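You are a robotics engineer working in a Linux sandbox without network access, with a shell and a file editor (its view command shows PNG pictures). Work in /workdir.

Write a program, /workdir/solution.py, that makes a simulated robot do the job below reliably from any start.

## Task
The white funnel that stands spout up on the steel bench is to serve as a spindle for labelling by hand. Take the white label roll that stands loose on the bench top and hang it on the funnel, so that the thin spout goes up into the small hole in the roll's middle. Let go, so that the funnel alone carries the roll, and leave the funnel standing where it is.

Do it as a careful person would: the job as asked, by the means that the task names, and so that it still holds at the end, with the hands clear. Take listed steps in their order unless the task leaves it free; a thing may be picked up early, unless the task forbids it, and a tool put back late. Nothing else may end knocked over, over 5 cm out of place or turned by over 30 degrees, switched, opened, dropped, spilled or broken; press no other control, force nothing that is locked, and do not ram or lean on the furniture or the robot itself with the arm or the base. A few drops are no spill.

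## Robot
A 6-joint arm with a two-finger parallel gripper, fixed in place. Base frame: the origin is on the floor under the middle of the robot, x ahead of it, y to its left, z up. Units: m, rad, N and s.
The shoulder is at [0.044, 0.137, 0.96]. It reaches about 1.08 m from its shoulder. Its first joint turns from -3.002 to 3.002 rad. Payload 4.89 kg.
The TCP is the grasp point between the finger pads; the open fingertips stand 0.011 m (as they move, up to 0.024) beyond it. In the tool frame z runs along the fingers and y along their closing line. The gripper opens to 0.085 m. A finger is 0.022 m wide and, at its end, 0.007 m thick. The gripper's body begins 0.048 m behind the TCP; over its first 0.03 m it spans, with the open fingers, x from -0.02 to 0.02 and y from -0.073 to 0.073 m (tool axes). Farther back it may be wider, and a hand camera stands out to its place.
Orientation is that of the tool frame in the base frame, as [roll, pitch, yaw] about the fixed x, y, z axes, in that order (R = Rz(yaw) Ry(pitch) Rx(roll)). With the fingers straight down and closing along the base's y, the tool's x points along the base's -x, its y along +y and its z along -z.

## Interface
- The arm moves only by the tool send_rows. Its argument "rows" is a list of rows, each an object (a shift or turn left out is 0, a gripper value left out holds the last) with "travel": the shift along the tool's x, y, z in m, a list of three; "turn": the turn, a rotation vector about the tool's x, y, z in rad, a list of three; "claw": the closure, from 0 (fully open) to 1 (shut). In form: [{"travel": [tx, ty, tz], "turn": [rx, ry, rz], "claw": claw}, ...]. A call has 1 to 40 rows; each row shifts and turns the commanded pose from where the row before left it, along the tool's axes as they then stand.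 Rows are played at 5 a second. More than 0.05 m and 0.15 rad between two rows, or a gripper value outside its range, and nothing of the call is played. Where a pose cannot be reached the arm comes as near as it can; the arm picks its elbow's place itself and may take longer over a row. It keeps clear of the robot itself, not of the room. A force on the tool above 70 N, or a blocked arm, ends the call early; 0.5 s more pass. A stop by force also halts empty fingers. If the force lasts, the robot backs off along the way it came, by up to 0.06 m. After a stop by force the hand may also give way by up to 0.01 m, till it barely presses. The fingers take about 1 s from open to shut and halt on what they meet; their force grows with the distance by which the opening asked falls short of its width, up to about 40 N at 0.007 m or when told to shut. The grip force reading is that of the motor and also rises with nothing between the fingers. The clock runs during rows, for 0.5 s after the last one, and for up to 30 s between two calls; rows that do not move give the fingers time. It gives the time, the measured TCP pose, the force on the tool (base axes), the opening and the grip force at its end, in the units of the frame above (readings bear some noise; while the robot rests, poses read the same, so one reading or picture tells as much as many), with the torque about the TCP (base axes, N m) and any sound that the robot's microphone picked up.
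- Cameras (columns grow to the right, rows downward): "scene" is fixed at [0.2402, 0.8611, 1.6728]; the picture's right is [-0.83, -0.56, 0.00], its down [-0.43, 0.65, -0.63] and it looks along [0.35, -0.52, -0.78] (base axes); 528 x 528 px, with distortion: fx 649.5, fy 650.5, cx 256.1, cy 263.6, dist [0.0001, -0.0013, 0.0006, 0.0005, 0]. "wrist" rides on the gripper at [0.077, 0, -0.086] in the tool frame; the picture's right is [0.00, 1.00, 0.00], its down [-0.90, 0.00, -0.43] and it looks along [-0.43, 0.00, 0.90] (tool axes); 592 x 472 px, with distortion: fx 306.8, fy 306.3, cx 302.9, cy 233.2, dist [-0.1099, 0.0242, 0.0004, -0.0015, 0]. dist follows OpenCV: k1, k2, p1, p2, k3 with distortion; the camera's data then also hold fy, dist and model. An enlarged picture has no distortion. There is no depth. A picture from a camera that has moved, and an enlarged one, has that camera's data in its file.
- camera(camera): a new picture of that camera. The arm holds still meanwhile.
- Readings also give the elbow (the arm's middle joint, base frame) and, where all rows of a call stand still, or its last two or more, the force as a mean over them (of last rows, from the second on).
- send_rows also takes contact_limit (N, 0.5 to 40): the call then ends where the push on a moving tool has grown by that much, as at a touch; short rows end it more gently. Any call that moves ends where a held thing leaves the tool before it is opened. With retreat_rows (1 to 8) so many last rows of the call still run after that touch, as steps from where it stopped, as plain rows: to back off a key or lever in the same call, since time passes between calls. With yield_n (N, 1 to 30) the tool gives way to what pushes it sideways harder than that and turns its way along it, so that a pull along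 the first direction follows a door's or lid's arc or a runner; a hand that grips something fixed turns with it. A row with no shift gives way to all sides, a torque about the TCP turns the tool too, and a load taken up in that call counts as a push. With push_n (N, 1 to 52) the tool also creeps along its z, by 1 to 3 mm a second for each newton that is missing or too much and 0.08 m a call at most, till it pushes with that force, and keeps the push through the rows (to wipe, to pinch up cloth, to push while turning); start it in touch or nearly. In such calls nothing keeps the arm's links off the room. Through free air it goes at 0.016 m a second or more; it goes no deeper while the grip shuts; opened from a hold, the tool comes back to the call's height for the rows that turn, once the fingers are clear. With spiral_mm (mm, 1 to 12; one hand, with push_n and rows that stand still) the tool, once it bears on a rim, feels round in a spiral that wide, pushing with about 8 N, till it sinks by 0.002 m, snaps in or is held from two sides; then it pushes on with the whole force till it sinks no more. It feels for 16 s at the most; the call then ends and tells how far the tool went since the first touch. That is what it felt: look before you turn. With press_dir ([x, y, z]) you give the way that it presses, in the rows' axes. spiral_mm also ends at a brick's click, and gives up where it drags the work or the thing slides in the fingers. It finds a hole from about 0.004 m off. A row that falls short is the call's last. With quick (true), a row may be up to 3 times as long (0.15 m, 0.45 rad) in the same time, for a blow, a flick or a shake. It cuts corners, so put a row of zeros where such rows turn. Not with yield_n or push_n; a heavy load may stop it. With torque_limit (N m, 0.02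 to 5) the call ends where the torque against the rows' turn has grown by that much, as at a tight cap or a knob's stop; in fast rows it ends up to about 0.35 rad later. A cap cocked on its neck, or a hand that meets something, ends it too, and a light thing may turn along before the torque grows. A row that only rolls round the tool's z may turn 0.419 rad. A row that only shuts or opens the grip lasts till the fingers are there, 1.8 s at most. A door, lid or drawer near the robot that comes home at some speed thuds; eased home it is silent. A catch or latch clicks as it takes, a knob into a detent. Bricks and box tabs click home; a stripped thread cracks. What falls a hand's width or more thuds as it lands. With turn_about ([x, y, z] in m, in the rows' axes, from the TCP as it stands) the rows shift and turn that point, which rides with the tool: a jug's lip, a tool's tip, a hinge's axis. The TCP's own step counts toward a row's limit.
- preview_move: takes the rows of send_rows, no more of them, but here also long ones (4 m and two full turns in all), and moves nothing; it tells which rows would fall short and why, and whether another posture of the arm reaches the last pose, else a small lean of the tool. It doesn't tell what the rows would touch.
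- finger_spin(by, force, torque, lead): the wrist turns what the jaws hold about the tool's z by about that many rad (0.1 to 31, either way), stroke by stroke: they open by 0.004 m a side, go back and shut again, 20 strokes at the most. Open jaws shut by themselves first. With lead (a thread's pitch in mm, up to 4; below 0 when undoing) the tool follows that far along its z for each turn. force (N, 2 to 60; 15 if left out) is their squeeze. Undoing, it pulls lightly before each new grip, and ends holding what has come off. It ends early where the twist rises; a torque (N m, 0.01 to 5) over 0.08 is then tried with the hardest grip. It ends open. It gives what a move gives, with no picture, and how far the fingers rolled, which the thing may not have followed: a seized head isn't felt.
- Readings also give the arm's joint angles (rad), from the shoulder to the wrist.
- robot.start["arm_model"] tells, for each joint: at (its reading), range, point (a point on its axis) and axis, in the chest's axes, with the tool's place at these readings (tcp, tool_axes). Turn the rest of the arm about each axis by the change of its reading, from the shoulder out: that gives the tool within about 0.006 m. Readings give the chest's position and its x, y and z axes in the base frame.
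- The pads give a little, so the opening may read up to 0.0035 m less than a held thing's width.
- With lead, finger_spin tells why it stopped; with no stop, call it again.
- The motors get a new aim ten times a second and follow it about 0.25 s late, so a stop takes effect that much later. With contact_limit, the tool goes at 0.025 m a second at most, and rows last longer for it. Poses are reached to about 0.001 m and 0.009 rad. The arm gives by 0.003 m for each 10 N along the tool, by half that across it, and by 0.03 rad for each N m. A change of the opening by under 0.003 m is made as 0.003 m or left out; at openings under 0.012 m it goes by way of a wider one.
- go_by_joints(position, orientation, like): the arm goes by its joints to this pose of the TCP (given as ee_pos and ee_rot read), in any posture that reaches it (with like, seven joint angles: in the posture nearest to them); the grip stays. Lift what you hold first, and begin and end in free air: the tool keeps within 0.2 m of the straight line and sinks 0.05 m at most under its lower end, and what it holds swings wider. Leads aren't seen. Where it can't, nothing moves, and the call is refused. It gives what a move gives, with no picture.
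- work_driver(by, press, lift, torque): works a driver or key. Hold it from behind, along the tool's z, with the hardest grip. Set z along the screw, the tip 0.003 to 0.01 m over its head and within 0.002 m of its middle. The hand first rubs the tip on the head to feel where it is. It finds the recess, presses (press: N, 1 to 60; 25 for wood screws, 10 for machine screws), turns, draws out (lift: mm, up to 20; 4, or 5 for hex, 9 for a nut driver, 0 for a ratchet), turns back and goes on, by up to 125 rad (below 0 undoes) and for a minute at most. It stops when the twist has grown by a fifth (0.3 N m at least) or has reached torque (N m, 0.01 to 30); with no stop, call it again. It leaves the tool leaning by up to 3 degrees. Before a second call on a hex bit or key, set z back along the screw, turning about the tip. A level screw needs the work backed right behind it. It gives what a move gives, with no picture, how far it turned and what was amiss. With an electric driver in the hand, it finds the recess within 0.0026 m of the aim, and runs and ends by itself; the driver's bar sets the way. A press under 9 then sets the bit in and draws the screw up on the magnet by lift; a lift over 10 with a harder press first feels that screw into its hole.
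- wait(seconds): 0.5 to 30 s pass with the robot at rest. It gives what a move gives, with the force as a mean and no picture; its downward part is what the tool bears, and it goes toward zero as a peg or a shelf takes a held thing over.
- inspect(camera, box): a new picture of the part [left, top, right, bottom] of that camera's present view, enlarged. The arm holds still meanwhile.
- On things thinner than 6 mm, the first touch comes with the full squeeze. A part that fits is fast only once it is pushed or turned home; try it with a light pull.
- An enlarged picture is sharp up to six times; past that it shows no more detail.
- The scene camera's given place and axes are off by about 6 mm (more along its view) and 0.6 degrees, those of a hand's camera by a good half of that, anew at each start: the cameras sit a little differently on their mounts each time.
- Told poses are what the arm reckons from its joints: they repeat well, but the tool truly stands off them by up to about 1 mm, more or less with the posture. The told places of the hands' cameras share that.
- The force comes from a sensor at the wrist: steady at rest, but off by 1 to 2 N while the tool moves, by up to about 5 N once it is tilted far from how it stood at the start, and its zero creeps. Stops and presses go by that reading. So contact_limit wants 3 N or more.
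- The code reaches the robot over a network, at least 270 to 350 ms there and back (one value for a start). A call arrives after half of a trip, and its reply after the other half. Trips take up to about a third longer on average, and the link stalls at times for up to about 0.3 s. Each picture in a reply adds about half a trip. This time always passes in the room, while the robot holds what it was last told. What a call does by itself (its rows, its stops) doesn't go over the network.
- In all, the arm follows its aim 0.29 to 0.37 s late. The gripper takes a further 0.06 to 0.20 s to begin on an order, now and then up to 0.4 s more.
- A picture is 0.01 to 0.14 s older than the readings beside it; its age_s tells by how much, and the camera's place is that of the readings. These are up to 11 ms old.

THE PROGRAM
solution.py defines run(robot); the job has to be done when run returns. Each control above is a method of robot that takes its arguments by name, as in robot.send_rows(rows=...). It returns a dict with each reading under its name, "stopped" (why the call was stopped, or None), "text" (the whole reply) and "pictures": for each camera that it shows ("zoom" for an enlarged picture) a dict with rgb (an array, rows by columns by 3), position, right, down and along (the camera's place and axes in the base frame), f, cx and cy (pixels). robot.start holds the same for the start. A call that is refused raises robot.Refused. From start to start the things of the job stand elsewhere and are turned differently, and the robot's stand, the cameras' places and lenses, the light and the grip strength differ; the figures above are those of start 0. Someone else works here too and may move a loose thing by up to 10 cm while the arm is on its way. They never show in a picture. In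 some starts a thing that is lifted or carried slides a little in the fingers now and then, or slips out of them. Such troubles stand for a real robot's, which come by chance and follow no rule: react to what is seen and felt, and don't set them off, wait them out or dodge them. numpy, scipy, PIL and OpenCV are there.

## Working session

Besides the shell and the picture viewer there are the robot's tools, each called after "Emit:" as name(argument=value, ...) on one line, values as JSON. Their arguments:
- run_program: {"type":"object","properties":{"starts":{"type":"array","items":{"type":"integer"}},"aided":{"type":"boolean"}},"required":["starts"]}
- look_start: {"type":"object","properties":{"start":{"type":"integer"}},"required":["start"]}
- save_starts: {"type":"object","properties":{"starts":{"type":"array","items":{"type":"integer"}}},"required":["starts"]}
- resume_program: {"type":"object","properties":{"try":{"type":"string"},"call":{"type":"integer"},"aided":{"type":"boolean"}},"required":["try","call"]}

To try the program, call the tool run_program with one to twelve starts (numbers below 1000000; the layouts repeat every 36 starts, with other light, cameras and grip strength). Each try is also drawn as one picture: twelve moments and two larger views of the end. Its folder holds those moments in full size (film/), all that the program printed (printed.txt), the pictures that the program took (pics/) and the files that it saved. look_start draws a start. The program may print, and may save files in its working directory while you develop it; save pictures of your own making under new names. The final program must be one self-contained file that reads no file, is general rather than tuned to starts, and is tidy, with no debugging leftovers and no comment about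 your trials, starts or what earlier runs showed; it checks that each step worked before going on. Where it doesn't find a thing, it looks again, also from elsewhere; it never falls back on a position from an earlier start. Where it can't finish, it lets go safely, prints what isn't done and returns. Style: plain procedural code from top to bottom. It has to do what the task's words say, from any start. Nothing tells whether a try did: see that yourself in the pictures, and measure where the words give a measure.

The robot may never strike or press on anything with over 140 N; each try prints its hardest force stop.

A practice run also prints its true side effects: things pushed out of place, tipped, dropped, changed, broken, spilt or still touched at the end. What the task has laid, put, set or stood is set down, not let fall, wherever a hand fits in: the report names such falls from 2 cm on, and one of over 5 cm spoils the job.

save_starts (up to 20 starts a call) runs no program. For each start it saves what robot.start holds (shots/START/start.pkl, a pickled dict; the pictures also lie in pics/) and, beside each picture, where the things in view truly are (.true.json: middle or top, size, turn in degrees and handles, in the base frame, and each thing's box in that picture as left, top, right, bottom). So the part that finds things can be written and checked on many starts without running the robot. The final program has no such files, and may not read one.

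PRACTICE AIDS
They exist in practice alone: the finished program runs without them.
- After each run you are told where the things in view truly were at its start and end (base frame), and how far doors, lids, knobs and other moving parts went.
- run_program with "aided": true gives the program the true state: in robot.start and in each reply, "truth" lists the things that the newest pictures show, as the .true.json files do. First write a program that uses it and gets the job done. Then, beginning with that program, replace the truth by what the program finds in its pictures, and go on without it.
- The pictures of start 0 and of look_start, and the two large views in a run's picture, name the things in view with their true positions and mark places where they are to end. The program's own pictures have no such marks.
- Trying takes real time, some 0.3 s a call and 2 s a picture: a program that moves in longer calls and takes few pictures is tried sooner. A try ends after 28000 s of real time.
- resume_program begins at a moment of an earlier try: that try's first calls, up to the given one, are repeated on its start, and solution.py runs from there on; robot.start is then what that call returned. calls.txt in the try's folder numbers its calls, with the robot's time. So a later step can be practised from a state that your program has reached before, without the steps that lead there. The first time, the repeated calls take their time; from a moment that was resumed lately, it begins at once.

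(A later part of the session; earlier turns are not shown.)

View /workdir/runs/024_start1006/film.png

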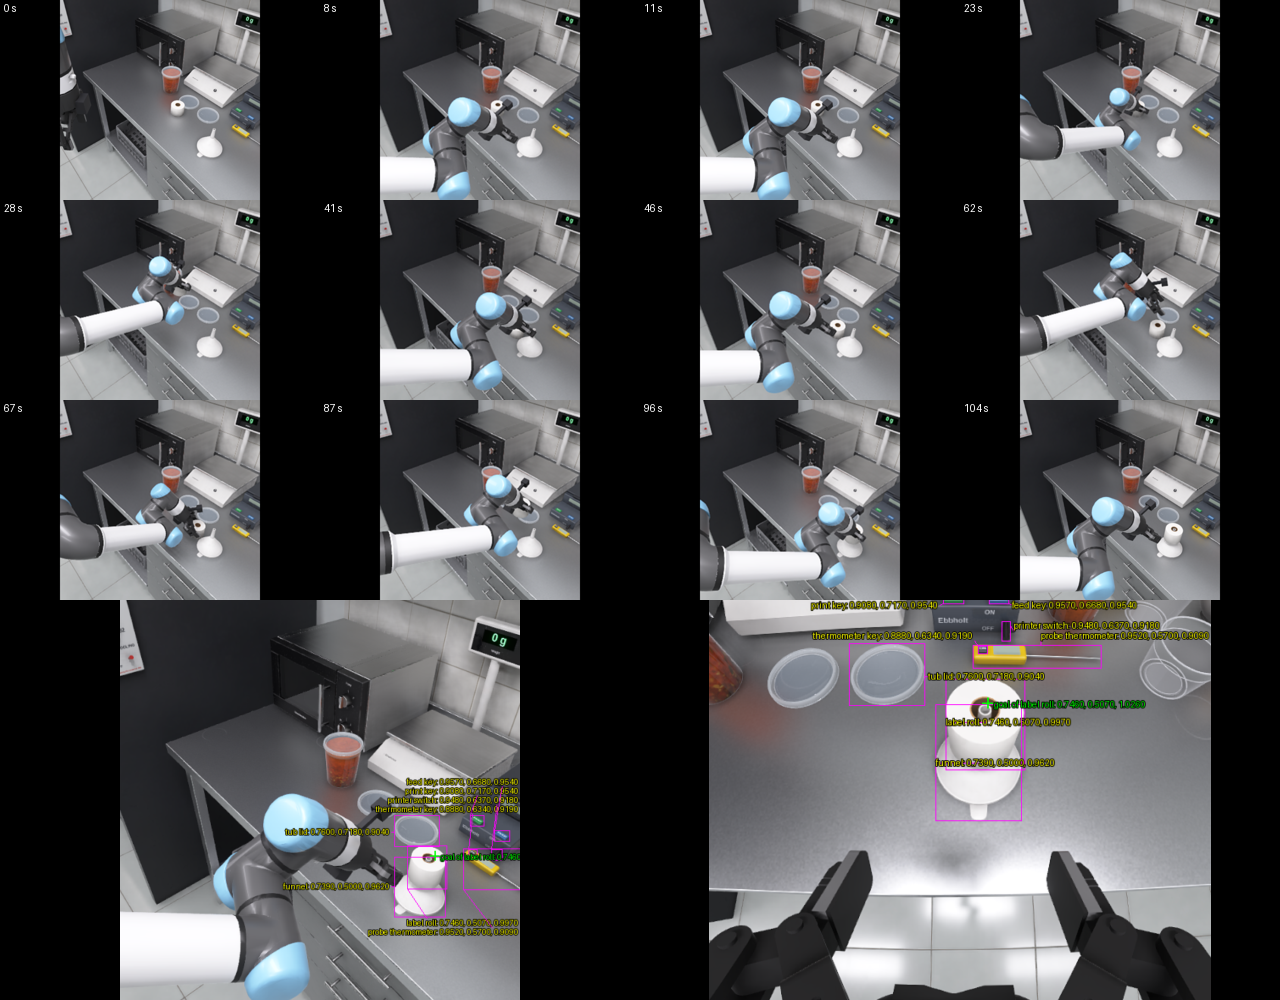

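View /workdir/runs/024_start1009/film.png

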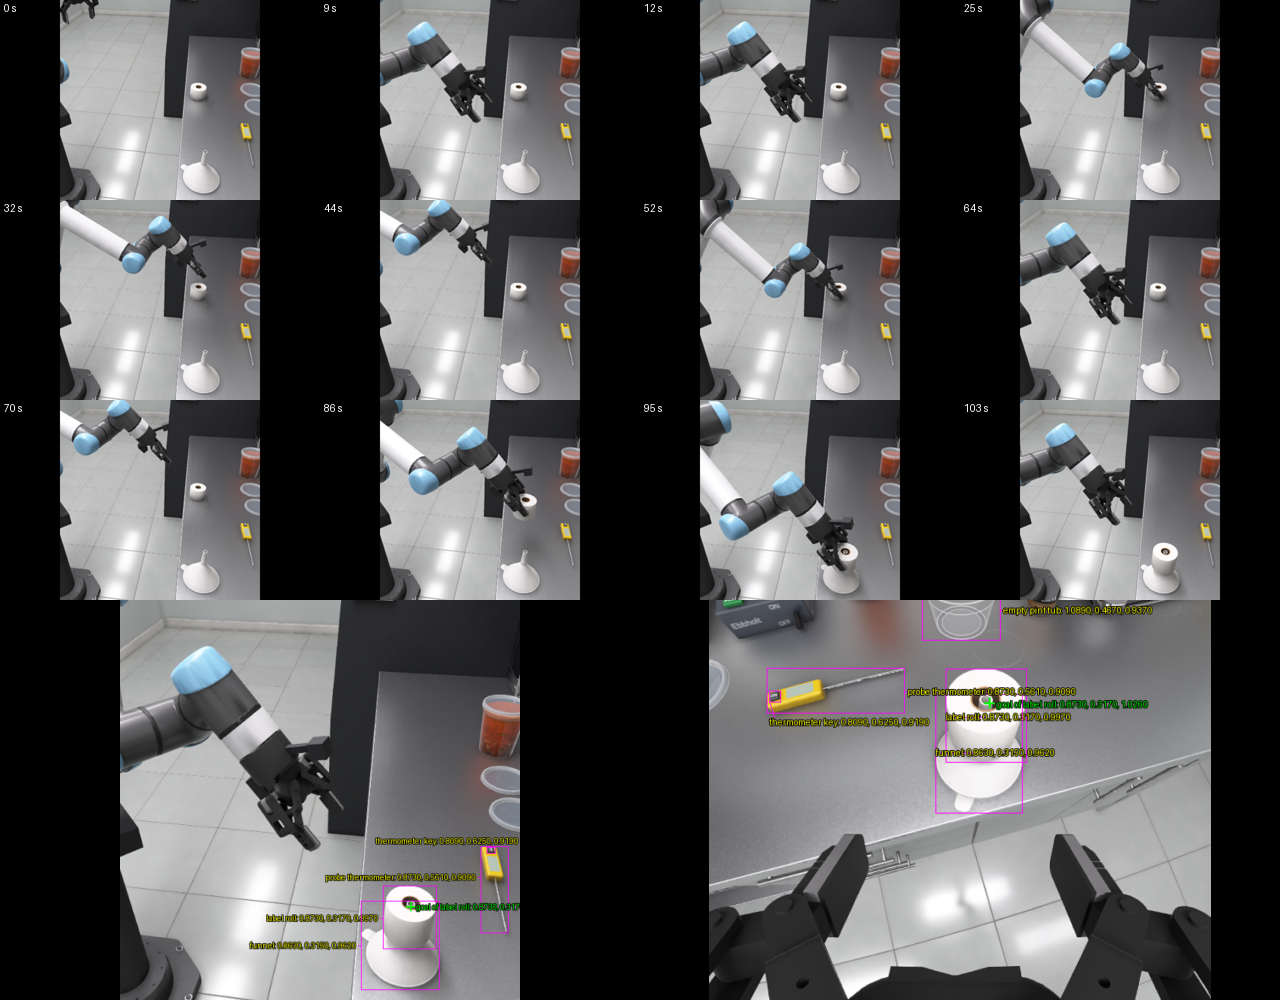

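```bash
cd /workdir/runs; cut -c1-170 024_start1006/calls.txt; echo; cut -c1-170 024_start1009/calls.txt | head -36; ls 024_start1006/pics
```

```text
1 0.2 s camera
2 8.1 s send_rows
3 8.5 s camera
4 11.1 s camera
5 14.9 s send_rows
6 15.3 s camera
7 17.9 s send_rows
8 19.3 s send_rows
9 19.7 s camera
10 23.4 s send_rows
11 25.9 s send_rows
12 28.5 s send_rows
13 30.4 s send_rows
14 30.7 s camera
15 33.2 s send_rows
16 35.6 s send_rows
17 36.8 s send_rows
18 39.0 s send_rows
19 39.4 s camera
20 40.9 s send_rows
21 41.3 s camera
22 43.0 s send_rows
23 43.3 s camera
24 46.1 s send_rows
25 46.5 s camera
26 56.2 s send_rows
27 61.9 s send_rows
28 63.3 s send_rows
29 63.6 s camera
30 67.3 s send_rows
31 69.5 s send_rows
32 72.1 s send_rows
33 81.3 s send_rows
34 87.1 s send_rows
35 87.4 s camera
36 89.8 s send_rows
37 90.1 s camera
38 91.7 s send_rows
39 95.9 s send_rows
40 96.4 s camera
41 98.4 s send_rows
42 100.5 s send_rows
43 101.7 s send_rows
44 103.7 s send_rows
45 104.1 s camera

1 0.2 s camera
2 9.4 s send_rows
3 9.8 s camera
4 12.3 s camera
5 16.6 s send_rows
6 17.0 s camera
7 19.6 s send_rows
8 21.0 s send_rows
9 21.4 s camera
10 25.1 s send_rows
11 27.4 s send_rows
12 29.4 s send_rows
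13 31.7 s send_rows
14 33.7 s send_rows
15 37.8 s send_rows
16 38.2 s camera
17 43.6 s send_rows
18 44.0 s camera
19 46.7 s send_rows
20 48.0 s send_rows
21 48.5 s camera
22 52.2 s send_rows
23 54.4 s send_rows
24 56.5 s send_rows
25 58.8 s send_rows
26 59.9 s send_rows
27 64.1 s send_rows
28 64.5 s camera
29 69.7 s send_rows
30 70.1 s camera
31 72.8 s send_rows
32 74.2 s send_rows
33 74.5 s camera
34 78.2 s send_rows
35 80.3 s send_rows
36 82.9 s send_rows
000_scene.json
000_scene.png
000_wrist.json
000_wrist.png
001_scene.json
001_scene.png
004_wrist.json
004_wrist.png
005_scene.json
005_scene.png
007_wrist.json
007_wrist.png
011_wrist.json
011_wrist.png
018_wrist.json
018_wrist.png
024_wrist.json
024_wrist.png
027_wrist.json
027_wrist.png
029_wrist.json
029_wrist.png
032_wrist.json
032_wrist.png
038_wrist.json
038_wrist.png
047_wrist.json
047_wrist.png
049_wrist.json
049_wrist.png
053_wrist.json
053_wrist.png
059_wrist.json
059_wrist.png
```

Emit:
run_program(starts=[1012,1013,1014,1015,1016,1017,1018,1019,1020,1021,1022,1023])

```text
start 1012: the program ran to its end; ended at 46 s after 24 calls; force stops 0; side effects: none; picture: runs/025_start1012/film.png
truly, at the start (base frame, m): label roll middle [0.07, 0.851, 0.929], turned -148.0 degrees; funnel middle [0.344, 0.875, 0.962], turned 86.0 degrees
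truly, at the end (base frame, m): label roll middle [0.344, 0.864, 0.997], turned -170.0 degrees; funnel middle [0.344, 0.875, 0.962], turned 86.0 degrees; probe thermometer middle [0.22, 0.978, 0.909], turned 0.0 degrees; thermometer key middle [0.13, 0.978, 0.919], slid to -0.0 (shut 0.0, open 0.002); empty pint tub middle [0.44, 1.1, 0.937], turned 0.0 degrees
truly, parts that move: thermometer key slides from 0 (shut) to 2 (open) mm: -0 at the start, -0 to -0 on the way, -0 at the end; printer switch turns from -24 (shut) to 24 (open) degrees: -24 at the start, -24 to -24 on the way, -24 at the end; top bench drawer unit drawer slides from 0 (shut) to 635 (open) mm: 0 at the start, 0 to 0 on the way, 0 at the end; second bench drawer unit drawer slides from 0 (shut) to 635 (open) mm: 0 at the start, 0 to 0 on the way, 0 at the end; feed key slides from 0 (shut) to 2 (open) mm: -0 at the start, -0 to -0 on the way, -0 at the end; print key slides from 0 (shut) to 2 (open) mm: -0 at the start, -0 to -0 on the way, -0 at the end
Done: the roll hangs on the funnel's spout and the hand is clear.

start 1013: the program ran to its end; ended at 49 s after 23 calls; force stops 0; side effects: none; picture: runs/025_start1013/film.png
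truly, at the start (base frame, m): label roll middle [0.053, 0.759, 0.929], turned -125.0 degrees; funnel middle [0.504, 0.754, 0.962], turned 4.0 degrees
truly, at the end (base frame, m): label roll middle [0.495, 0.754, 0.997], turned -162.0 degrees; funnel middle [0.505, 0.755, 0.962], turned 4.0 degrees; probe thermometer middle [0.27, 0.912, 0.909], turned 0.0 degrees; thermometer key middle [0.18, 0.912, 0.919], slid to -0.0 (shut 0.0, open 0.002); empty pint tub middle [0.49, 1.0, 0.937], turned 0.0 degrees
truly, parts that move: thermometer key slides from 0 (shut) to 2 (open) mm: -0 at the start, -0 to -0 on the way, -0 at the end; printer switch turns from -24 (shut) to 24 (open) degrees: -24 at the start, -24 to -24 on the way, -24 at the end; top bench drawer unit drawer slides from 0 (shut) to 635 (open) mm: 0 at the start, 0 to 0 on the way, 0 at the end; second bench drawer unit drawer slides from 0 (shut) to 635 (open) mm: 0 at the start, 0 to 0 on the way, 0 at the end; feed key slides from 0 (shut) to 2 (open) mm: -0 at the start, -0 to -0 on the way, -0 at the end; print key slides from 0 (shut) to 2 (open) mm: -0 at the start, -0 to -0 on the way, -0 at the end
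Done: the roll hangs on the funnel's spout and the hand is clear.

start 1014: the program ran to its end; ended at 121 s after 55 calls; force stops 0; side effects: none; picture: runs/025_start1014/film.png
truly, at the start (base frame, m): label roll middle [0.103, 0.844, 0.929], turned -34.0 degrees; funnel middle [0.468, 0.767, 0.962], turned -165.0 degrees
truly, at the end (base frame, m): label roll middle [0.478, 0.77, 0.997], turned -59.0 degrees; funnel middle [0.468, 0.768, 0.962], turned -165.0 degrees
truly, parts that move: thermometer key slides from 0 (shut) to 2 (open) mm: -0 at the start, -0 to -0 on the way, -0 at the end; print key slides from 0 (shut) to 2 (open) mm: -0 at the start, -0 to -0 on the way, -0 at the end; shop scale tare button slides from 0 (shut) to 2 (open) mm: -0 at the start, -0 to -0 on the way, -0 at the end; printer switch turns from -24 (shut) to 24 (open) degrees: -24 at the start, -24 to -24 on the way, -24 at the end; feed key slides from 0 (shut) to 2 (open) mm: -0 at the start, -0 to -0 on the way, -0 at the end; top bench drawer unit drawer slides from 0 (shut) to 635 (open) mm: 0 at the start, 0 to 0 on the way, 0 at the end; second bench drawer unit drawer slides from 0 (shut) to 635 (open) mm: 0 at the start, 0 to 0 on the way, 0 at the end
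The roll is not in the hand; looking for it again.
The roll is not in the hand; looking for it again.
Done: the roll hangs on the funnel's spout and the hand is clear.

start 1015: the program ran to its end; ended at 47 s after 24 calls; force stops 0; side effects: none; picture: runs/025_start1015/film.png
truly, at the start (base frame, m): label roll middle [0.312, 0.957, 0.929], turned -144.0 degrees; funnel middle [0.496, 0.944, 0.962], turned -12.0 degrees
truly, at the end (base frame, m): label roll middle [0.486, 0.947, 0.997], turned -154.0 degrees; funnel middle [0.495, 0.944, 0.962], turned -12.0 degrees; empty pint tub middle [0.49, 1.1, 0.937], turned 0.0 degrees; used tasting cup middle [0.635, 1.1, 0.935], turned 0.0 degrees; probe thermometer middle [0.27, 1.119, 0.909], turned 0.0 degrees; thermometer key middle [0.18, 1.119, 0.919], slid to -0.0 (shut 0.0, open 0.002)
truly, parts that move: thermometer key slides from 0 (shut) to 2 (open) mm: -0 at the start, -0 to -0 on the way, -0 at the end; printer switch turns from -24 (shut) to 24 (open) degrees: -24 at the start, -24 to -24 on the way, -24 at the end; feed key slides from 0 (shut) to 2 (open) mm: -0 at the start, -0 to -0 on the way, -0 at the end; print key slides from 0 (shut) to 2 (open) mm: -0 at the start, -0 to -0 on the way, -0 at the end; shop scale tare button slides from 0 (shut) to 2 (open) mm: -0 at the start, -0 to -0 on the way, -0 at the end
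Done: the roll hangs on the funnel's spout and the hand is clear.

start 1016: the program ran to its end; ended at 47 s after 23 calls; force stops 0; side effects: none; picture: runs/025_start1016/film.png
truly, at the start (base frame, m): label roll middle [0.021, 0.807, 0.929], turned -168.0 degrees; funnel middle [0.301, 0.873, 0.962], turned -125.0 degrees
truly, at the end (base frame, m): label roll middle [0.307, 0.881, 0.997], turned 174.0 degrees; funnel middle [0.301, 0.873, 0.962], turned -125.0 degrees; thermometer key middle [0.267, 1.03, 0.919], slid to -0.0 (shut 0.0, open 0.002); probe thermometer middle [0.357, 1.03, 0.909], turned 0.0 degrees; tub lid middle [0.08, 1.045, 0.904], turned 0.0 degrees; printer switch middle [0.27, 1.12, 0.918], turned to -24.0 degrees (shut -24.0, open 24.0); feed key middle [0.255, 1.149, 0.954], slid to -0.0 (shut 0.0, open 0.002); print key middle [0.185, 1.149, 0.954], slid to -0.0 (shut 0.0, open 0.002)
truly, parts that move: thermometer key slides from 0 (shut) to 2 (open) mm: -0 at the start, -0 to -0 on the way, -0 at the end; printer switch turns from -24 (shut) to 24 (open) degrees: -24 at the start, -24 to -24 on the way, -24 at the end; feed key slides from 0 (shut) to 2 (open) mm: -0 at the start, -0 to -0 on the way, -0 at the end; print key slides from 0 (shut) to 2 (open) mm: -0 at the start, -0 to -0 on the way, -0 at the end; top bench drawer unit drawer slides from 0 (shut) to 635 (open) mm: 0 at the start, 0 to 0 on the way, 0 at the end; second bench drawer unit drawer slides from 0 (shut) to 635 (open) mm: 0 at the start, 0 to 0 on the way, 0 at the end; shop scale tare button slides from 0 (shut) to 2 (open) mm: -0 at the start, -0 to -0 on the way, -0 at the end
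Done: the roll hangs on the funnel's spout and the hand is clear.

start 1017: the program ran to its end; ended at 50 s after 24 calls; force stops 0; side effects: none; picture: runs/025_start1017/film.png
truly, at the start (base frame, m): label roll middle [-0.02, 0.769, 0.929], turned -12.0 degrees; funnel middle [0.469, 0.847, 0.962], turned 57.0 degrees
truly, at the end (base frame, m): label roll middle [0.464, 0.839, 0.997], turned -44.0 degrees; funnel middle [0.469, 0.847, 0.962], turned 57.0 degrees; probe thermometer middle [0.27, 0.977, 0.909], turned 0.0 degrees; thermometer key middle [0.18, 0.977, 0.919], slid to -0.0 (shut 0.0, open 0.002); empty pint tub middle [0.49, 1.05, 0.937], turned 0.0 degrees
truly, parts that move: thermometer key slides from 0 (shut) to 2 (open) mm: -0 at the start, -0 to -0 on the way, -0 at the end; top bench drawer unit drawer slides from 0 (shut) to 635 (open) mm: 0 at the start, 0 to 0 on the way, 0 at the end; printer switch turns from -24 (shut) to 24 (open) degrees: -24 at the start, -24 to -24 on the way, -24 at the end; feed key slides from 0 (shut) to 2 (open) mm: -0 at the start, -0 to -0 on the way, -0 at the end; second bench drawer unit drawer slides from 0 (shut) to 635 (open) mm: 0 at the start, 0 to 0 on the way, 0 at the end; print key slides from 0 (shut) to 2 (open) mm: -0 at the start, -0 to -0 on the way, -0 at the end
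Done: the roll hangs on the funnel's spout and the hand is clear.

start 1018: the program ran to its end; ended at 69 s after 36 calls; force stops 0; side effects: none; picture: runs/025_start1018/film.png
truly, at the start (base frame, m): label roll middle [0.057, 0.756, 0.929], turned -108.0 degrees; funnel middle [0.252, 0.839, 0.962], turned 11.0 degrees
truly, at the end (base frame, m): label roll middle [0.242, 0.837, 0.997], turned -120.0 degrees; funnel middle [0.252, 0.841, 0.962], turned 11.0 degrees; thermometer key middle [0.18, 1.037, 0.919], slid to -0.0 (shut 0.0, open 0.002); probe thermometer middle [0.27, 1.037, 0.909], turned 0.0 degrees; tub lid middle [0.03, 0.995, 0.904], turned 0.0 degrees; printer switch middle [0.22, 1.07, 0.918], turned to -24.0 degrees (shut -24.0, open 24.0); feed key middle [0.205, 1.099, 0.954], slid to -0.0 (shut 0.0, open 0.002); print key middle [0.135, 1.099, 0.954], slid to -0.0 (shut 0.0, open 0.002)
truly, parts that move: thermometer key slides from 0 (shut) to 2 (open) mm: -0 at the start, -0 to -0 on the way, -0 at the end; printer switch turns from -24 (shut) to 24 (open) degrees: -24 at the start, -24 to -24 on the way, -24 at the end; feed key slides from 0 (shut) to 2 (open) mm: -0 at the start, -0 to -0 on the way, -0 at the end; print key slides from 0 (shut) to 2 (open) mm: -0 at the start, -0 to -0 on the way, -0 at the end; top bench drawer unit drawer slides from 0 (shut) to 635 (open) mm: 0 at the start, 0 to 0 on the way, 0 at the end; second bench drawer unit drawer slides from 0 (shut) to 635 (open) mm: 0 at the start, 0 to 0 on the way, 0 at the end; shop scale tare button slides from 0 (shut) to 2 (open) mm: -0 at the start, -0 to -0 on the way, -0 at the end
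The roll is not in the hand; looking for it again.
Done: the roll hangs on the funnel's spout and the hand is clear.

start 1019: the program ran to its end; ended at 163 s after 83 calls; force stops 0; side effects: none; picture: runs/025_start1019/film.png
truly, at the start (base frame, m): label roll middle [0.086, 0.829, 0.929], turned 97.0 degrees; funnel middle [0.305, 0.813, 0.962], turned -145.0 degrees
truly, at the end (base frame, m): label roll middle [0.313, 0.82, 0.997], turned 83.0 degrees; funnel middle [0.304, 0.815, 0.962], turned -145.0 degrees; probe thermometer middle [0.229, 0.98, 0.909], turned 0.0 degrees; thermometer key middle [0.139, 0.98, 0.919], slid to -0.0 (shut 0.0, open 0.002); empty pint tub middle [0.49, 1.0, 0.937], turned 0.0 degrees; printer switch middle [0.22, 1.07, 0.918], turned to -24.0 degrees (shut -24.0, open 24.0); tub lid middle [0.03, 0.995, 0.904], turned 0.0 degrees
truly, parts that move: thermometer key slides from 0 (shut) to 2 (open) mm: -0 at the start, -0 to -0 on the way, -0 at the end; printer switch turns from -24 (shut) to 24 (open) degrees: -24 at the start, -24 to -24 on the way, -24 at the end; print key slides from 0 (shut) to 2 (open) mm: -0 at the start, -0 to -0 on the way, -0 at the end; feed key slides from 0 (shut) to 2 (open) mm: -0 at the start, -0 to -0 on the way, -0 at the end; shop scale tare button slides from 0 (shut) to 2 (open) mm: -0 at the start, -0 to -0 on the way, -0 at the end; top bench drawer unit drawer slides from 0 (shut) to 635 (open) mm: 0 at the start, 0 to 0 on the way, 0 at the end; second bench drawer unit drawer slides from 0 (shut) to 635 (open) mm: 0 at the start, 0 to 0 on the way, 0 at the end; printer cover turns from 0 (shut) to 100 (open) degrees: -0 at the start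, -0 to -0 on the way, -0 at the end
The roll is not in the hand; looking for it again.
The roll is not in the hand; looking for it again.
The roll is not in the hand; looking for it again.
The roll is not in the hand; looking for it again.
The roll is not in the hand; looking for it again.
Done: the roll hangs on the funnel's spout and the hand is clear.

start 1020: the program ran to its end; ended at 165 s after 72 calls; force stops 0; side effects: none; picture: runs/025_start1020/film.png
truly, at the start (base frame, m): label roll middle [0.663, 0.712, 0.929], turned -18.0 degrees; funnel middle [0.883, 0.286, 0.962], turned 138.0 degrees
truly, at the end (base frame, m): label roll middle [0.89, 0.281, 0.997], turned -50.0 degrees; funnel middle [0.882, 0.287, 0.962], turned 138.0 degrees; probe thermometer middle [0.928, 0.475, 0.909], turned -45.0 degrees; thermometer key middle [0.864, 0.539, 0.919], slid to -0.0 (shut 0.0, open 0.002)
truly, parts that move: thermometer key slides from 0 (shut) to 2 (open) mm: -0 at the start, -0 to -0 on the way, -0 at the end; shop scale tare button slides from 0 (shut) to 2 (open) mm: -0 at the start, -0 to -0 on the way, -0 at the end; print key slides from 0 (shut) to 2 (open) mm: -0 at the start, -0 to -0 on the way, -0 at the end; microwave power dial turns from 0 (shut) to 180 (open) degrees: 180 at the start, 180 to 180 on the way, 180 at the end; microwave timer dial turns from 0 (shut) to 300 (open) degrees: 0 at the start, 0 to 0 on the way, 0 at the end; feed key slides from 0 (shut) to 2 (open) mm: -0 at the start, -0 to -0 on the way, -0 at the end; printer switch turns from -24 (shut) to 24 (open) degrees: -24 at the start, -24 to -24 on the way, -24 at the end; top bench drawer unit drawer slides from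 0 (shut) to 635 (open) mm: 0 at the start, 0 to 0 on the way, 0 at the end
The roll is not in the hand; looking for it again.
The roll is not in the hand; looking for it again.
The roll is not in the hand; looking for it again.
The roll slipped out of the hand; looking for it again.
Done: the roll hangs on the funnel's spout and the hand is clear.

start 1021: the program ran to its end; ended at 50 s after 24 calls; force stops 0; side effects: none; picture: runs/025_start1021/film.png
truly, at the start (base frame, m): label roll middle [0.59, 0.629, 0.929], turned -166.0 degrees; funnel middle [0.74, 0.363, 0.962], turned 47.0 degrees
truly, at the end (base frame, m): label roll middle [0.733, 0.355, 0.997], turned 172.0 degrees; funnel middle [0.74, 0.362, 0.962], turned 47.0 degrees; thermometer key middle [0.819, 0.494, 0.919], slid to -0.0 (shut 0.0, open 0.002); probe thermometer middle [0.882, 0.43, 0.909], turned -45.0 degrees
truly, parts that move: thermometer key slides from 0 (shut) to 2 (open) mm: -0 at the start, -0 to -0 on the way, -0 at the end; shop scale tare button slides from 0 (shut) to 2 (open) mm: -0 at the start, -0 to -0 on the way, -0 at the end; print key slides from 0 (shut) to 2 (open) mm: -0 at the start, -0 to -0 on the way, -0 at the end; feed key slides from 0 (shut) to 2 (open) mm: -0 at the start, -0 to -0 on the way, -0 at the end; printer switch turns from -24 (shut) to 24 (open) degrees: -24 at the start, -24 to -24 on the way, -24 at the end
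Done: the roll hangs on the funnel's spout and the hand is clear.

start 1022: the program ran to its end; ended at 74 s after 35 calls; force stops 0; side effects: none; picture: runs/025_start1022/film.png
truly, at the start (base frame, m): label roll middle [0.095, 0.896, 0.929], turned -119.0 degrees; funnel middle [0.478, 0.879, 0.962], turned -153.0 degrees
truly, at the end (base frame, m): label roll middle [0.487, 0.885, 0.997], turned -140.0 degrees; funnel middle [0.478, 0.879, 0.962], turned -153.0 degrees; empty pint tub middle [0.49, 1.05, 0.937], turned 0.0 degrees; used tasting cup middle [0.635, 1.05, 0.935], turned 0.0 degrees; probe thermometer middle [0.224, 1.03, 0.909], turned 0.0 degrees; thermometer key middle [0.134, 1.03, 0.919], slid to -0.0 (shut 0.0, open 0.002)
truly, parts that move: thermometer key slides from 0 (shut) to 2 (open) mm: -0 at the start, -0 to -0 on the way, -0 at the end; print key slides from 0 (shut) to 2 (open) mm: -0 at the start, -0 to -0 on the way, -0 at the end; printer switch turns from -24 (shut) to 24 (open) degrees: -24 at the start, -24 to -24 on the way, -24 at the end; feed key slides from 0 (shut) to 2 (open) mm: -0 at the start, -0 to -0 on the way, -0 at the end; shop scale tare button slides from 0 (shut) to 2 (open) mm: -0 at the start, -0 to -0 on the way, -0 at the end; top bench drawer unit drawer slides from 0 (shut) to 635 (open) mm: 0 at the start, 0 to 0 on the way, 0 at the end; second bench drawer unit drawer slides from 0 (shut) to 635 (open) mm: 0 at the start, 0 to 0 on the way, 0 at the end
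The roll is not in the hand; looking for it again.
Done: the roll hangs on the funnel's spout and the hand is clear.

start 1023: the program ran to its end; ended at 47 s after 24 calls; force stops 0; side effects: none; picture: runs/025_start1023/film.png
truly, at the start (base frame, m): label roll middle [0.059, 0.84, 0.929], turned 26.0 degrees; funnel middle [0.323, 0.823, 0.962], turned -8.0 degrees
truly, at the end (base frame, m): label roll middle [0.313, 0.823, 0.997], turned 9.0 degrees; funnel middle [0.323, 0.822, 0.962], turned -8.0 degrees; thermometer key middle [0.227, 1.03, 0.919], slid to -0.0 (shut 0.0, open 0.002); probe thermometer middle [0.317, 1.03, 0.909], turned 0.0 degrees
truly, parts that move: thermometer key slides from 0 (shut) to 2 (open) mm: -0 at the start, -0 to -0 on the way, -0 at the end; print key slides from 0 (shut) to 2 (open) mm: -0 at the start, -0 to -0 on the way, -0 at the end; printer switch turns from -24 (shut) to 24 (open) degrees: -24 at the start, -24 to -24 on the way, -24 at the end; feed key slides from 0 (shut) to 2 (open) mm: -0 at the start, -0 to -0 on the way, -0 at the end; top bench drawer unit drawer slides from 0 (shut) to 635 (open) mm: 0 at the start, 0 to 0 on the way, 0 at the end; second bench drawer unit drawer slides from 0 (shut) to 635 (open) mm: 0 at the start, 0 to 0 on the way, 0 at the end; shop scale tare button slides from 0 (shut) to 2 (open) mm: -0 at the start, -0 to -0 on the way, -0 at the end
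Done: the roll hangs on the funnel's spout and the hand is clear.
```

Emit:
run_program(starts=[1024,1025,1026,1027,1028,1029,1030,1031,1032,1033,1034,1035])

```text
start 1024: the program ran to its end; ended at 69 s after 33 calls; force stops 0; side effects: none; picture: runs/026_start1024/film.png
truly, at the start (base frame, m): label roll middle [0.0, 0.854, 0.929], turned -92.0 degrees; funnel middle [0.422, 0.835, 0.962], turned -104.0 degrees
truly, at the end (base frame, m): label roll middle [0.424, 0.845, 0.997], turned -120.0 degrees; funnel middle [0.421, 0.836, 0.962], turned -104.0 degrees; probe thermometer middle [0.308, 1.03, 0.909], turned 0.0 degrees; thermometer key middle [0.218, 1.03, 0.919], slid to -0.0 (shut 0.0, open 0.002); empty pint tub middle [0.49, 1.05, 0.937], turned 0.0 degrees
truly, parts that move: thermometer key slides from 0 (shut) to 2 (open) mm: -0 at the start, -0 to -0 on the way, -0 at the end; shop scale tare button slides from 0 (shut) to 2 (open) mm: -0 at the start, -0 to -0 on the way, -0 at the end; print key slides from 0 (shut) to 2 (open) mm: -0 at the start, -0 to -0 on the way, -0 at the end; feed key slides from 0 (shut) to 2 (open) mm: -0 at the start, -0 to -0 on the way, -0 at the end; printer switch turns from -24 (shut) to 24 (open) degrees: -24 at the start, -24 to -24 on the way, -24 at the end; top bench drawer unit drawer slides from 0 (shut) to 635 (open) mm: 0 at the start, 0 to 0 on the way, 0 at the end; second bench drawer unit drawer slides from 0 (shut) to 635 (open) mm: 0 at the start, 0 to 0 on the way, 0 at the end
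Done: the roll hangs on the funnel's spout and the hand is clear.

start 1025: the program ran to its end; ended at 116 s after 61 calls; force stops 0; side effects: none; picture: runs/026_start1025/film.png
truly, at the start (base frame, m): label roll middle [0.125, 0.84, 0.929], turned -102.0 degrees; funnel middle [0.33, 0.838, 0.962], turned -123.0 degrees
truly, at the end (base frame, m): label roll middle [0.335, 0.847, 0.997], turned -122.0 degrees; funnel middle [0.329, 0.838, 0.962], turned -123.0 degrees; probe thermometer middle [0.27, 0.976, 0.909], turned 0.0 degrees; thermometer key middle [0.18, 0.976, 0.919], slid to -0.0 (shut 0.0, open 0.002); empty pint tub middle [0.49, 1.05, 0.937], turned 0.0 degrees
truly, parts that move: thermometer key slides from 0 (shut) to 2 (open) mm: -0 at the start, -0 to -0 on the way, -0 at the end; print key slides from 0 (shut) to 2 (open) mm: -0 at the start, -0 to -0 on the way, -0 at the end; printer switch turns from -24 (shut) to 24 (open) degrees: -24 at the start, -24 to -24 on the way, -24 at the end; feed key slides from 0 (shut) to 2 (open) mm: -0 at the start, -0 to -0 on the way, -0 at the end; top bench drawer unit drawer slides from 0 (shut) to 635 (open) mm: 0 at the start, 0 to 0 on the way, 0 at the end; second bench drawer unit drawer slides from 0 (shut) to 635 (open) mm: 0 at the start, 0 to 0 on the way, 0 at the end; shop scale tare button slides from 0 (shut) to 2 (open) mm: -0 at the start, -0 to -0 on the way, -0 at the end
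The roll slipped out of the hand; looking for it again.
The roll is not in the hand; looking for it again.
The roll is not in the hand; looking for it again.
Done: the roll hangs on the funnel's spout and the hand is clear.

start 1026: the program ran to its end; ended at 44 s after 23 calls; force stops 0; side effects: none; picture: runs/026_start1026/film.png
truly, at the start (base frame, m): label roll middle [0.249, 0.842, 0.929], turned 17.0 degrees; funnel middle [0.448, 0.774, 0.962], turned -30.0 degrees
truly, at the end (base frame, m): label roll middle [0.439, 0.779, 0.997], turned 4.0 degrees; funnel middle [0.447, 0.774, 0.962], turned -30.0 degrees; probe thermometer middle [0.22, 0.928, 0.909], turned 0.0 degrees; thermometer key middle [0.13, 0.928, 0.919], slid to -0.0 (shut 0.0, open 0.002); empty pint tub middle [0.44, 1.05, 0.937], turned 0.0 degrees
truly, parts that move: thermometer key slides from 0 (shut) to 2 (open) mm: -0 at the start, -0 to -0 on the way, -0 at the end; printer switch turns from -24 (shut) to 24 (open) degrees: -24 at the start, -24 to -24 on the way, -24 at the end; print key slides from 0 (shut) to 2 (open) mm: -0 at the start, -0 to -0 on the way, -0 at the end; top bench drawer unit drawer slides from 0 (shut) to 635 (open) mm: 0 at the start, 0 to 0 on the way, 0 at the end; second bench drawer unit drawer slides from 0 (shut) to 635 (open) mm: 0 at the start, 0 to 0 on the way, 0 at the end; feed key slides from 0 (shut) to 2 (open) mm: -0 at the start, -0 to -0 on the way, -0 at the end
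Done: the roll hangs on the funnel's spout and the hand is clear.

start 1027: the program ran to its end; ended at 54 s after 24 calls; force stops 0; side effects: none; picture: runs/026_start1027/film.png
truly, at the start (base frame, m): label roll middle [0.538, 0.691, 0.929], turned -27.0 degrees; funnel middle [0.934, 0.303, 0.962], turned -152.0 degrees
truly, at the end (base frame, m): label roll middle [0.942, 0.307, 0.997], turned -63.0 degrees; funnel middle [0.933, 0.303, 0.962], turned -152.0 degrees; probe thermometer middle [0.925, 0.472, 0.909], turned -45.0 degrees; thermometer key middle [0.861, 0.536, 0.919], slid to -0.0 (shut 0.0, open 0.002); empty pint tub middle [1.124, 0.361, 0.937], turned -45.0 degrees; printer switch middle [0.983, 0.601, 0.918], turned to -24.0 degrees (shut -24.0, open 24.0); feed key middle [0.993, 0.632, 0.954], slid to -0.0 (shut 0.0, open 0.002)
truly, parts that move: thermometer key slides from 0 (shut) to 2 (open) mm: -0 at the start, -0 to -0 on the way, -0 at the end; printer switch turns from -24 (shut) to 24 (open) degrees: -24 at the start, -24 to -24 on the way, -24 at the end; feed key slides from 0 (shut) to 2 (open) mm: -0 at the start, -0 to -0 on the way, -0 at the end; microwave power dial turns from 0 (shut) to 180 (open) degrees: 180 at the start, 180 to 180 on the way, 180 at the end; shop scale tare button slides from 0 (shut) to 2 (open) mm: -0 at the start, -0 to -0 on the way, -0 at the end; microwave timer dial turns from 0 (shut) to 300 (open) degrees: 0 at the start, 0 to 0 on the way, 0 at the end; print key slides from 0 (shut) to 2 (open) mm: -0 at the start, -0 to -0 on the way, -0 at the end
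Done: the roll hangs on the funnel's spout and the hand is clear.

start 1028: the program ran to its end; ended at 70 s after 36 calls; force stops 0; side effects: none; picture: runs/026_start1028/film.png
truly, at the start (base frame, m): label roll middle [0.233, 0.867, 0.929], turned 43.0 degrees; funnel middle [0.485, 0.795, 0.962], turned -105.0 degrees
truly, at the end (base frame, m): label roll middle [0.488, 0.806, 0.997], turned 19.0 degrees; funnel middle [0.485, 0.796, 0.962], turned -105.0 degrees; empty pint tub middle [0.44, 1.05, 0.937], turned 0.0 degrees; probe thermometer middle [0.22, 0.957, 0.909], turned 0.0 degrees; thermometer key middle [0.13, 0.957, 0.919], slid to -0.0 (shut 0.0, open 0.002); used tasting cup middle [0.585, 1.05, 0.935], turned 0.0 degrees
truly, parts that move: thermometer key slides from 0 (shut) to 2 (open) mm: -0 at the start, -0 to -0 on the way, -0 at the end; printer switch turns from -24 (shut) to 24 (open) degrees: -24 at the start, -24 to -24 on the way, -24 at the end; feed key slides from 0 (shut) to 2 (open) mm: -0 at the start, -0 to -0 on the way, -0 at the end; print key slides from 0 (shut) to 2 (open) mm: -0 at the start, -0 to -0 on the way, -0 at the end; top bench drawer unit drawer slides from 0 (shut) to 635 (open) mm: 0 at the start, 0 to 0 on the way, 0 at the end; second bench drawer unit drawer slides from 0 (shut) to 635 (open) mm: 0 at the start, 0 to 0 on the way, 0 at the end
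The roll is not in the hand; looking for it again.
Done: the roll hangs on the funnel's spout and the hand is clear.

start 1029: the program ran to its end; ended at 44 s after 23 calls; force stops 0; side effects: none; picture: runs/026_start1029/film.png
truly, at the start (base frame, m): label roll middle [-0.008, 0.806, 0.929], turned 160.0 degrees; funnel middle [0.22, 0.887, 0.962], turned -176.0 degrees
truly, at the end (base frame, m): label roll middle [0.231, 0.888, 0.997], turned 143.0 degrees; funnel middle [0.221, 0.887, 0.962], turned -176.0 degrees; thermometer key middle [0.13, 1.013, 0.919], slid to -0.0 (shut 0.0, open 0.002); probe thermometer middle [0.22, 1.013, 0.909], turned 0.0 degrees; printer switch middle [0.17, 1.07, 0.918], turned to -24.0 degrees (shut -24.0, open 24.0); feed key middle [0.155, 1.099, 0.954], slid to -0.0 (shut 0.0, open 0.002); tub lid middle [-0.02, 0.995, 0.904], turned 0.0 degrees; empty pint tub middle [0.44, 1.0, 0.937], turned 0.0 degrees; print key middle [0.085, 1.099, 0.954], slid to -0.0 (shut 0.0, open 0.002); carrot ginger soup tub middle [0.3, 1.15, 0.966], turned 10.0 degrees
truly, parts that move: thermometer key slides from 0 (shut) to 2 (open) mm: -0 at the start, -0 to -0 on the way, -0 at the end; printer switch turns from -24 (shut) to 24 (open) degrees: -24 at the start, -24 to -24 on the way, -24 at the end; feed key slides from 0 (shut) to 2 (open) mm: -0 at the start, -0 to -0 on the way, -0 at the end; print key slides from 0 (shut) to 2 (open) mm: -0 at the start, -0 to -0 on the way, -0 at the end; top bench drawer unit drawer slides from 0 (shut) to 635 (open) mm: 0 at the start, 0 to 0 on the way, 0 at the end; shop scale tare button slides from 0 (shut) to 2 (open) mm: -0 at the start, -0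 to -0 on the way, -0 at the end; second bench drawer unit drawer slides from 0 (shut) to 635 (open) mm: 0 at the start, 0 to 0 on the way, 0 at the end; printer cover turns from 0 (shut) to 100 (open) degrees: -0 at the start, -0 to -0 on the way, -0 at the end
Done: the roll hangs on the funnel's spout and the hand is clear.

start 1030: the program ran to its end; ended at 54 s after 24 calls; force stops 0; side effects: none; picture: runs/026_start1030/film.png
truly, at the start (base frame, m): label roll middle [0.554, 0.696, 0.929], turned 16.0 degrees; funnel middle [1.007, 0.224, 0.962], turned -26.0 degrees
truly, at the end (base frame, m): label roll middle [0.997, 0.229, 0.997], turned -25.0 degrees; funnel middle [1.007, 0.225, 0.962], turned -26.0 degrees; empty pint tub middle [1.159, 0.396, 0.937], turned -45.0 degrees
truly, parts that move: microwave power dial turns from 0 (shut) to 180 (open) degrees: 180 at the start, 180 to 180 on the way, 180 at the end; shop scale tare button slides from 0 (shut) to 2 (open) mm: -0 at the start, -0 to -0 on the way, -0 at the end; microwave timer dial turns from 0 (shut) to 300 (open) degrees: 0 at the start, 0 to 0 on the way, 0 at the end; thermometer key slides from 0 (shut) to 2 (open) mm: -0 at the start, -0 to -0 on the way, -0 at the end; print key slides from 0 (shut) to 2 (open) mm: -0 at the start, -0 to -0 on the way, -0 at the end; top bench drawer unit drawer slides from 0 (shut) to 635 (open) mm: 0 at the start, 0 to 0 on the way, 0 at the end; feed key slides from 0 (shut) to 2 (open) mm: -0 at the start, -0 to -0 on the way, -0 at the end; printer switch turns from -24 (shut) to 24 (open) degrees: -24 at the start, -24 to -24 on the way, -24 at the end
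Done: the roll hangs on the funnel's spout and the hand is clear.

start 1031: the program ran to its end; ended at 54 s after 24 calls; force stops 0; side effects: none; picture: runs/026_start1031/film.png
truly, at the start (base frame, m): label roll middle [0.492, 0.661, 0.929], turned -41.0 degrees; funnel middle [0.903, 0.142, 0.962], turned 33.0 degrees
truly, at the end (base frame, m): label roll middle [0.896, 0.136, 0.997], turned -89.0 degrees; funnel middle [0.904, 0.142, 0.962], turned 33.0 degrees; empty pint tub middle [1.053, 0.361, 0.937], turned -45.0 degrees
truly, parts that move: shop scale tare button slides from 0 (shut) to 2 (open) mm: -0 at the start, -0 to -0 on the way, -0 at the end; microwave power dial turns from 0 (shut) to 180 (open) degrees: 180 at the start, 180 to 180 on the way, 180 at the end; microwave timer dial turns from 0 (shut) to 300 (open) degrees: 0 at the start, 0 to 0 on the way, 0 at the end; print key slides from 0 (shut) to 2 (open) mm: -0 at the start, -0 to -0 on the way, -0 at the end; thermometer key slides from 0 (shut) to 2 (open) mm: -0 at the start, -0 to -0 on the way, -0 at the end; top bench drawer unit drawer slides from 0 (shut) to 635 (open) mm: 0 at the start, 0 to 0 on the way, 0 at the end; feed key slides from 0 (shut) to 2 (open) mm: -0 at the start, -0 to -0 on the way, -0 at the end; printer switch turns from -24 (shut) to 24 (open) degrees: -24 at the start, -24 to -24 on the way, -24 at the end
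Done: the roll hangs on the funnel's spout and the hand is clear.

start 1032: the program ran to its end; ended at 90 s after 48 calls; force stops 0; side effects: none; picture: runs/026_start1032/film.png
truly, at the start (base frame, m): label roll middle [0.25, 0.714, 0.929], turned 161.0 degrees; funnel middle [0.421, 0.781, 0.962], turned 98.0 degrees
truly, at the end (base frame, m): label roll middle [0.422, 0.77, 0.997], turned 169.0 degrees; funnel middle [0.421, 0.78, 0.962], turned 98.0 degrees; probe thermometer middle [0.308, 0.98, 0.909], turned 0.0 degrees; thermometer key middle [0.218, 0.98, 0.919], slid to -0.0 (shut 0.0, open 0.002); empty pint tub middle [0.49, 1.0, 0.937], turned 0.0 degrees
truly, parts that move: thermometer key slides from 0 (shut) to 2 (open) mm: -0 at the start, -0 to -0 on the way, -0 at the end; printer switch turns from -24 (shut) to 24 (open) degrees: -24 at the start, -24 to -24 on the way, -24 at the end; feed key slides from 0 (shut) to 2 (open) mm: -0 at the start, -0 to -0 on the way, -0 at the end; print key slides from 0 (shut) to 2 (open) mm: -0 at the start, -0 to -0 on the way, -0 at the end; top bench drawer unit drawer slides from 0 (shut) to 635 (open) mm: 0 at the start, 0 to 0 on the way, 0 at the end; second bench drawer unit drawer slides from 0 (shut) to 635 (open) mm: 0 at the start, 0 to 0 on the way, 0 at the end
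The roll is not in the hand; looking for it again.
The roll is not in the hand; looking for it again.
Done: the roll hangs on the funnel's spout and the hand is clear.

start 1033: the program ran to its end; ended at 43 s after 23 calls; force stops 0; side effects: none; picture: runs/026_start1033/film.png
truly, at the start (base frame, m): label roll middle [0.031, 0.872, 0.929], turned 19.0 degrees; funnel middle [0.193, 0.814, 0.962], turned 159.0 degrees
truly, at the end (base frame, m): label roll middle [0.203, 0.81, 0.997], turned 7.0 degrees; funnel middle [0.193, 0.814, 0.962], turned 159.0 degrees; thermometer key middle [0.195, 1.03, 0.919], slid to -0.0 (shut 0.0, open 0.002); probe thermometer middle [0.285, 1.03, 0.909], turned 0.0 degrees; tub lid middle [0.08, 1.045, 0.904], turned 0.0 degrees
truly, parts that move: thermometer key slides from 0 (shut) to 2 (open) mm: -0 at the start, -0 to -0 on the way, -0 at the end; print key slides from 0 (shut) to 2 (open) mm: -0 at the start, -0 to -0 on the way, -0 at the end; feed key slides from 0 (shut) to 2 (open) mm: -0 at the start, -0 to -0 on the way, -0 at the end; printer switch turns from -24 (shut) to 24 (open) degrees: -24 at the start, -24 to -24 on the way, -24 at the end; top bench drawer unit drawer slides from 0 (shut) to 635 (open) mm: 0 at the start, 0 to 0 on the way, 0 at the end; microwave power dial turns from 0 (shut) to 180 (open) degrees: 180 at the start, 180 to 180 on the way, 180 at the end; microwave timer dial turns from 0 (shut) to 300 (open) degrees: 0 at the start, 0 to 0 on the way, 0 at the end; second bench drawer unit drawer slides from 0 (shut) to 635 (open) mm: 0 at the start, 0 to 0 on the way, 0 at the end
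Done: the roll hangs on the funnel's spout and the hand is clear.

start 1034: the program ran to its end; ended at 46 s after 23 calls; force stops 0; side effects: none; picture: runs/026_start1034/film.png
truly, at the start (base frame, m): label roll middle [0.094, 0.957, 0.929], turned -122.0 degrees; funnel middle [0.388, 0.834, 0.962], turned 1.0 degrees
truly, at the end (base frame, m): label roll middle [0.378, 0.834, 0.997], turned -141.0 degrees; funnel middle [0.388, 0.834, 0.962], turned 1.0 degrees
truly, parts that move: thermometer key slides from 0 (shut) to 2 (open) mm: -0 at the start, -0 to -0 on the way, -0 at the end; print key slides from 0 (shut) to 2 (open) mm: -0 at the start, -0 to -0 on the way, -0 at the end; printer switch turns from -24 (shut) to 24 (open) degrees: -24 at the start, -24 to -24 on the way, -24 at the end; feed key slides from 0 (shut) to 2 (open) mm: -0 at the start, -0 to -0 on the way, -0 at the end; shop scale tare button slides from 0 (shut) to 2 (open) mm: -0 at the start, -0 to -0 on the way, -0 at the end; top bench drawer unit drawer slides from 0 (shut) to 635 (open) mm: 0 at the start, 0 to 0 on the way, 0 at the end; second bench drawer unit drawer slides from 0 (shut) to 635 (open) mm: 0 at the start, 0 to 0 on the way, 0 at the end; printer cover turns from 0 (shut) to 100 (open) degrees: -0 at the start, -0 to -0 on the way, -0 at the end
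Done: the roll hangs on the funnel's spout and the hand is clear.

start 1035: the program ran to its end; ended at 47 s after 24 calls; force stops 0; side effects: none; picture: runs/026_start1035/film.png
truly, at the start (base frame, m): label roll middle [0.602, 0.656, 0.929], turned -11.0 degrees; funnel middle [0.641, 0.459, 0.962], turned -166.0 degrees
truly, at the end (base frame, m): label roll middle [0.651, 0.462, 0.997], turned -23.0 degrees; funnel middle [0.641, 0.459, 0.962], turned -166.0 degrees; thermometer key middle [0.791, 0.537, 0.919], slid to -0.0 (shut 0.0, open 0.002); probe thermometer middle [0.855, 0.473, 0.909], turned -45.0 degrees
truly, parts that move: thermometer key slides from 0 (shut) to 2 (open) mm: -0 at the start, -0 to -0 on the way, -0 at the end; shop scale tare button slides from 0 (shut) to 2 (open) mm: -0 at the start, -0 to -0 on the way, -0 at the end; print key slides from 0 (shut) to 2 (open) mm: -0 at the start, -0 to -0 on the way, -0 at the end; feed key slides from 0 (shut) to 2 (open) mm: -0 at the start, -0 to -0 on the way, -0 at the end; printer switch turns from -24 (shut) to 24 (open) degrees: -24 at the start, -24 to -24 on the way, -24 at the end
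Done: the roll hangs on the funnel's spout and the hand is clear.
```

```bash
cd /workdir/runs; cat > /workdir/dev/seq.py <<'EOF'
import sys, glob
for d in sys.argv[1:]:
    L = [l.split() for l in open(d + '/calls.txt')]
    t0 = 0; out = []
    for l in L:
        t = float(l[1]); out.append('C' if l[3] == 'camera' else ('W' if l[3] == 'wait' else f'{t - t0:.0f}')); t0 = t
    print(d[-4:], ' '.join(out))
EOF
python /workdir/dev/seq.py 024_start1009 025_start1014 025_start1018 025_start1019 025_start1020 025_start1022 026_start1024 026_start1025 026_start1028 026_start1032 026_start1034; cat 025_start1019/pics/007_wrist.json | head -c 600
```

```text
1009 C 9 C C 4 C 3 1 C 4 2 2 2 2 4 C 5 C 3 1 C 4 2 2 2 1 4 C 5 C 3 1 C 4 2 3 3 C 3 C 5 C 2 2 1 2 C
1014 C 7 C C 7 C 3 C 3 C 3 C 4 2 C 2 3 2 3 2 1 4 C 5 C 3 2 C 4 3 2 3 1 4 C 5 C 3 2 C 4 2 3 3 C 3 C 2 4 C 2 2 1 2 C
1018 C 7 C C 3 C 3 1 C 4 2 2 2 1 2 C 4 C 3 1 C 4 2 2 1 C 3 C 2 4 C 2 2 1 2 C
1019 C 7 C C 3 C 3 1 C 4 2 3 2 1 3 C 4 C 3 1 C 4 2 2 2 1 3 C 4 C 3 1 C 4 2 2 2 1 3 C 4 C 3 1 C 4 2 2 2 1 3 C 4 C 3 1 C 4 2 2 2 2 3 C 4 C 3 1 C 4 2 3 2 C 3 C 4 C 2 2 1 2 C
1020 C 10 C C 5 C 3 2 C 4 2 2 3 1 5 C 6 C 3 1 C 4 2 2 2 1 5 C 6 C 3 1 C 4 2 3 2 1 5 C 6 C 3 1 C 4 2 3 3 2 1 3 C 4 C 3 2 C 4 2 3 3 C 3 C 5 C 2 2 1 2 C
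1022 C 8 C C 4 C 3 1 C 4 2 2 2 1 4 C 5 C 3 2 C 4 2 3 3 C 3 C 5 C 2 2 1 2 C
1024 C 7 C C 8 C 4 C 3 C 3 C 4 C 3 2 C 2 3 2 3 3 C 3 C 2 4 C 2 2 1 2 C
1025 C 7 C C 3 C 3 1 C 4 2 2 2 2 1 2 C 4 C 2 2 C 4 2 2 2 1 2 C 4 C 3 1 C 4 2 2 2 2 2 C 4 C 3 1 C 4 2 3 1 C 3 C 2 4 C 2 2 1 2 C
1028 C 8 C C 3 C 2 1 C 4 2 2 2 1 3 C 4 C 3 1 C 4 2 3 2 C 3 C 2 4 C 2 2 1 2 C
1032 C 7 C C 3 C 3 1 C 4 2 2 2 1 2 C 4 C 3 1 C 4 2 2 2 1 2 C 4 C 3 2 C 4 2 2 1 C 3 C 2 4 C 2 2 1 2 C
1034 C 7 C C 3 C 3 1 C 4 2 3 2 C 3 C 4 C 2 2 1 2 C
{"position": [0.0712, 0.6794, 1.2241], "right": [0.9927, 0.1203, 0.0008], "down": [0.1157, -0.9532, -0.2793], "along": [-0.0328, 0.2773, -0.9602], "f": 306.8, "cx": 302.9, "cy": 233.2, "fy": 306.3, "dist": [-0.1099, 0.0242, 0.0004, -0.0015, 0], "model": "radial", "age_s": 0.049}
```

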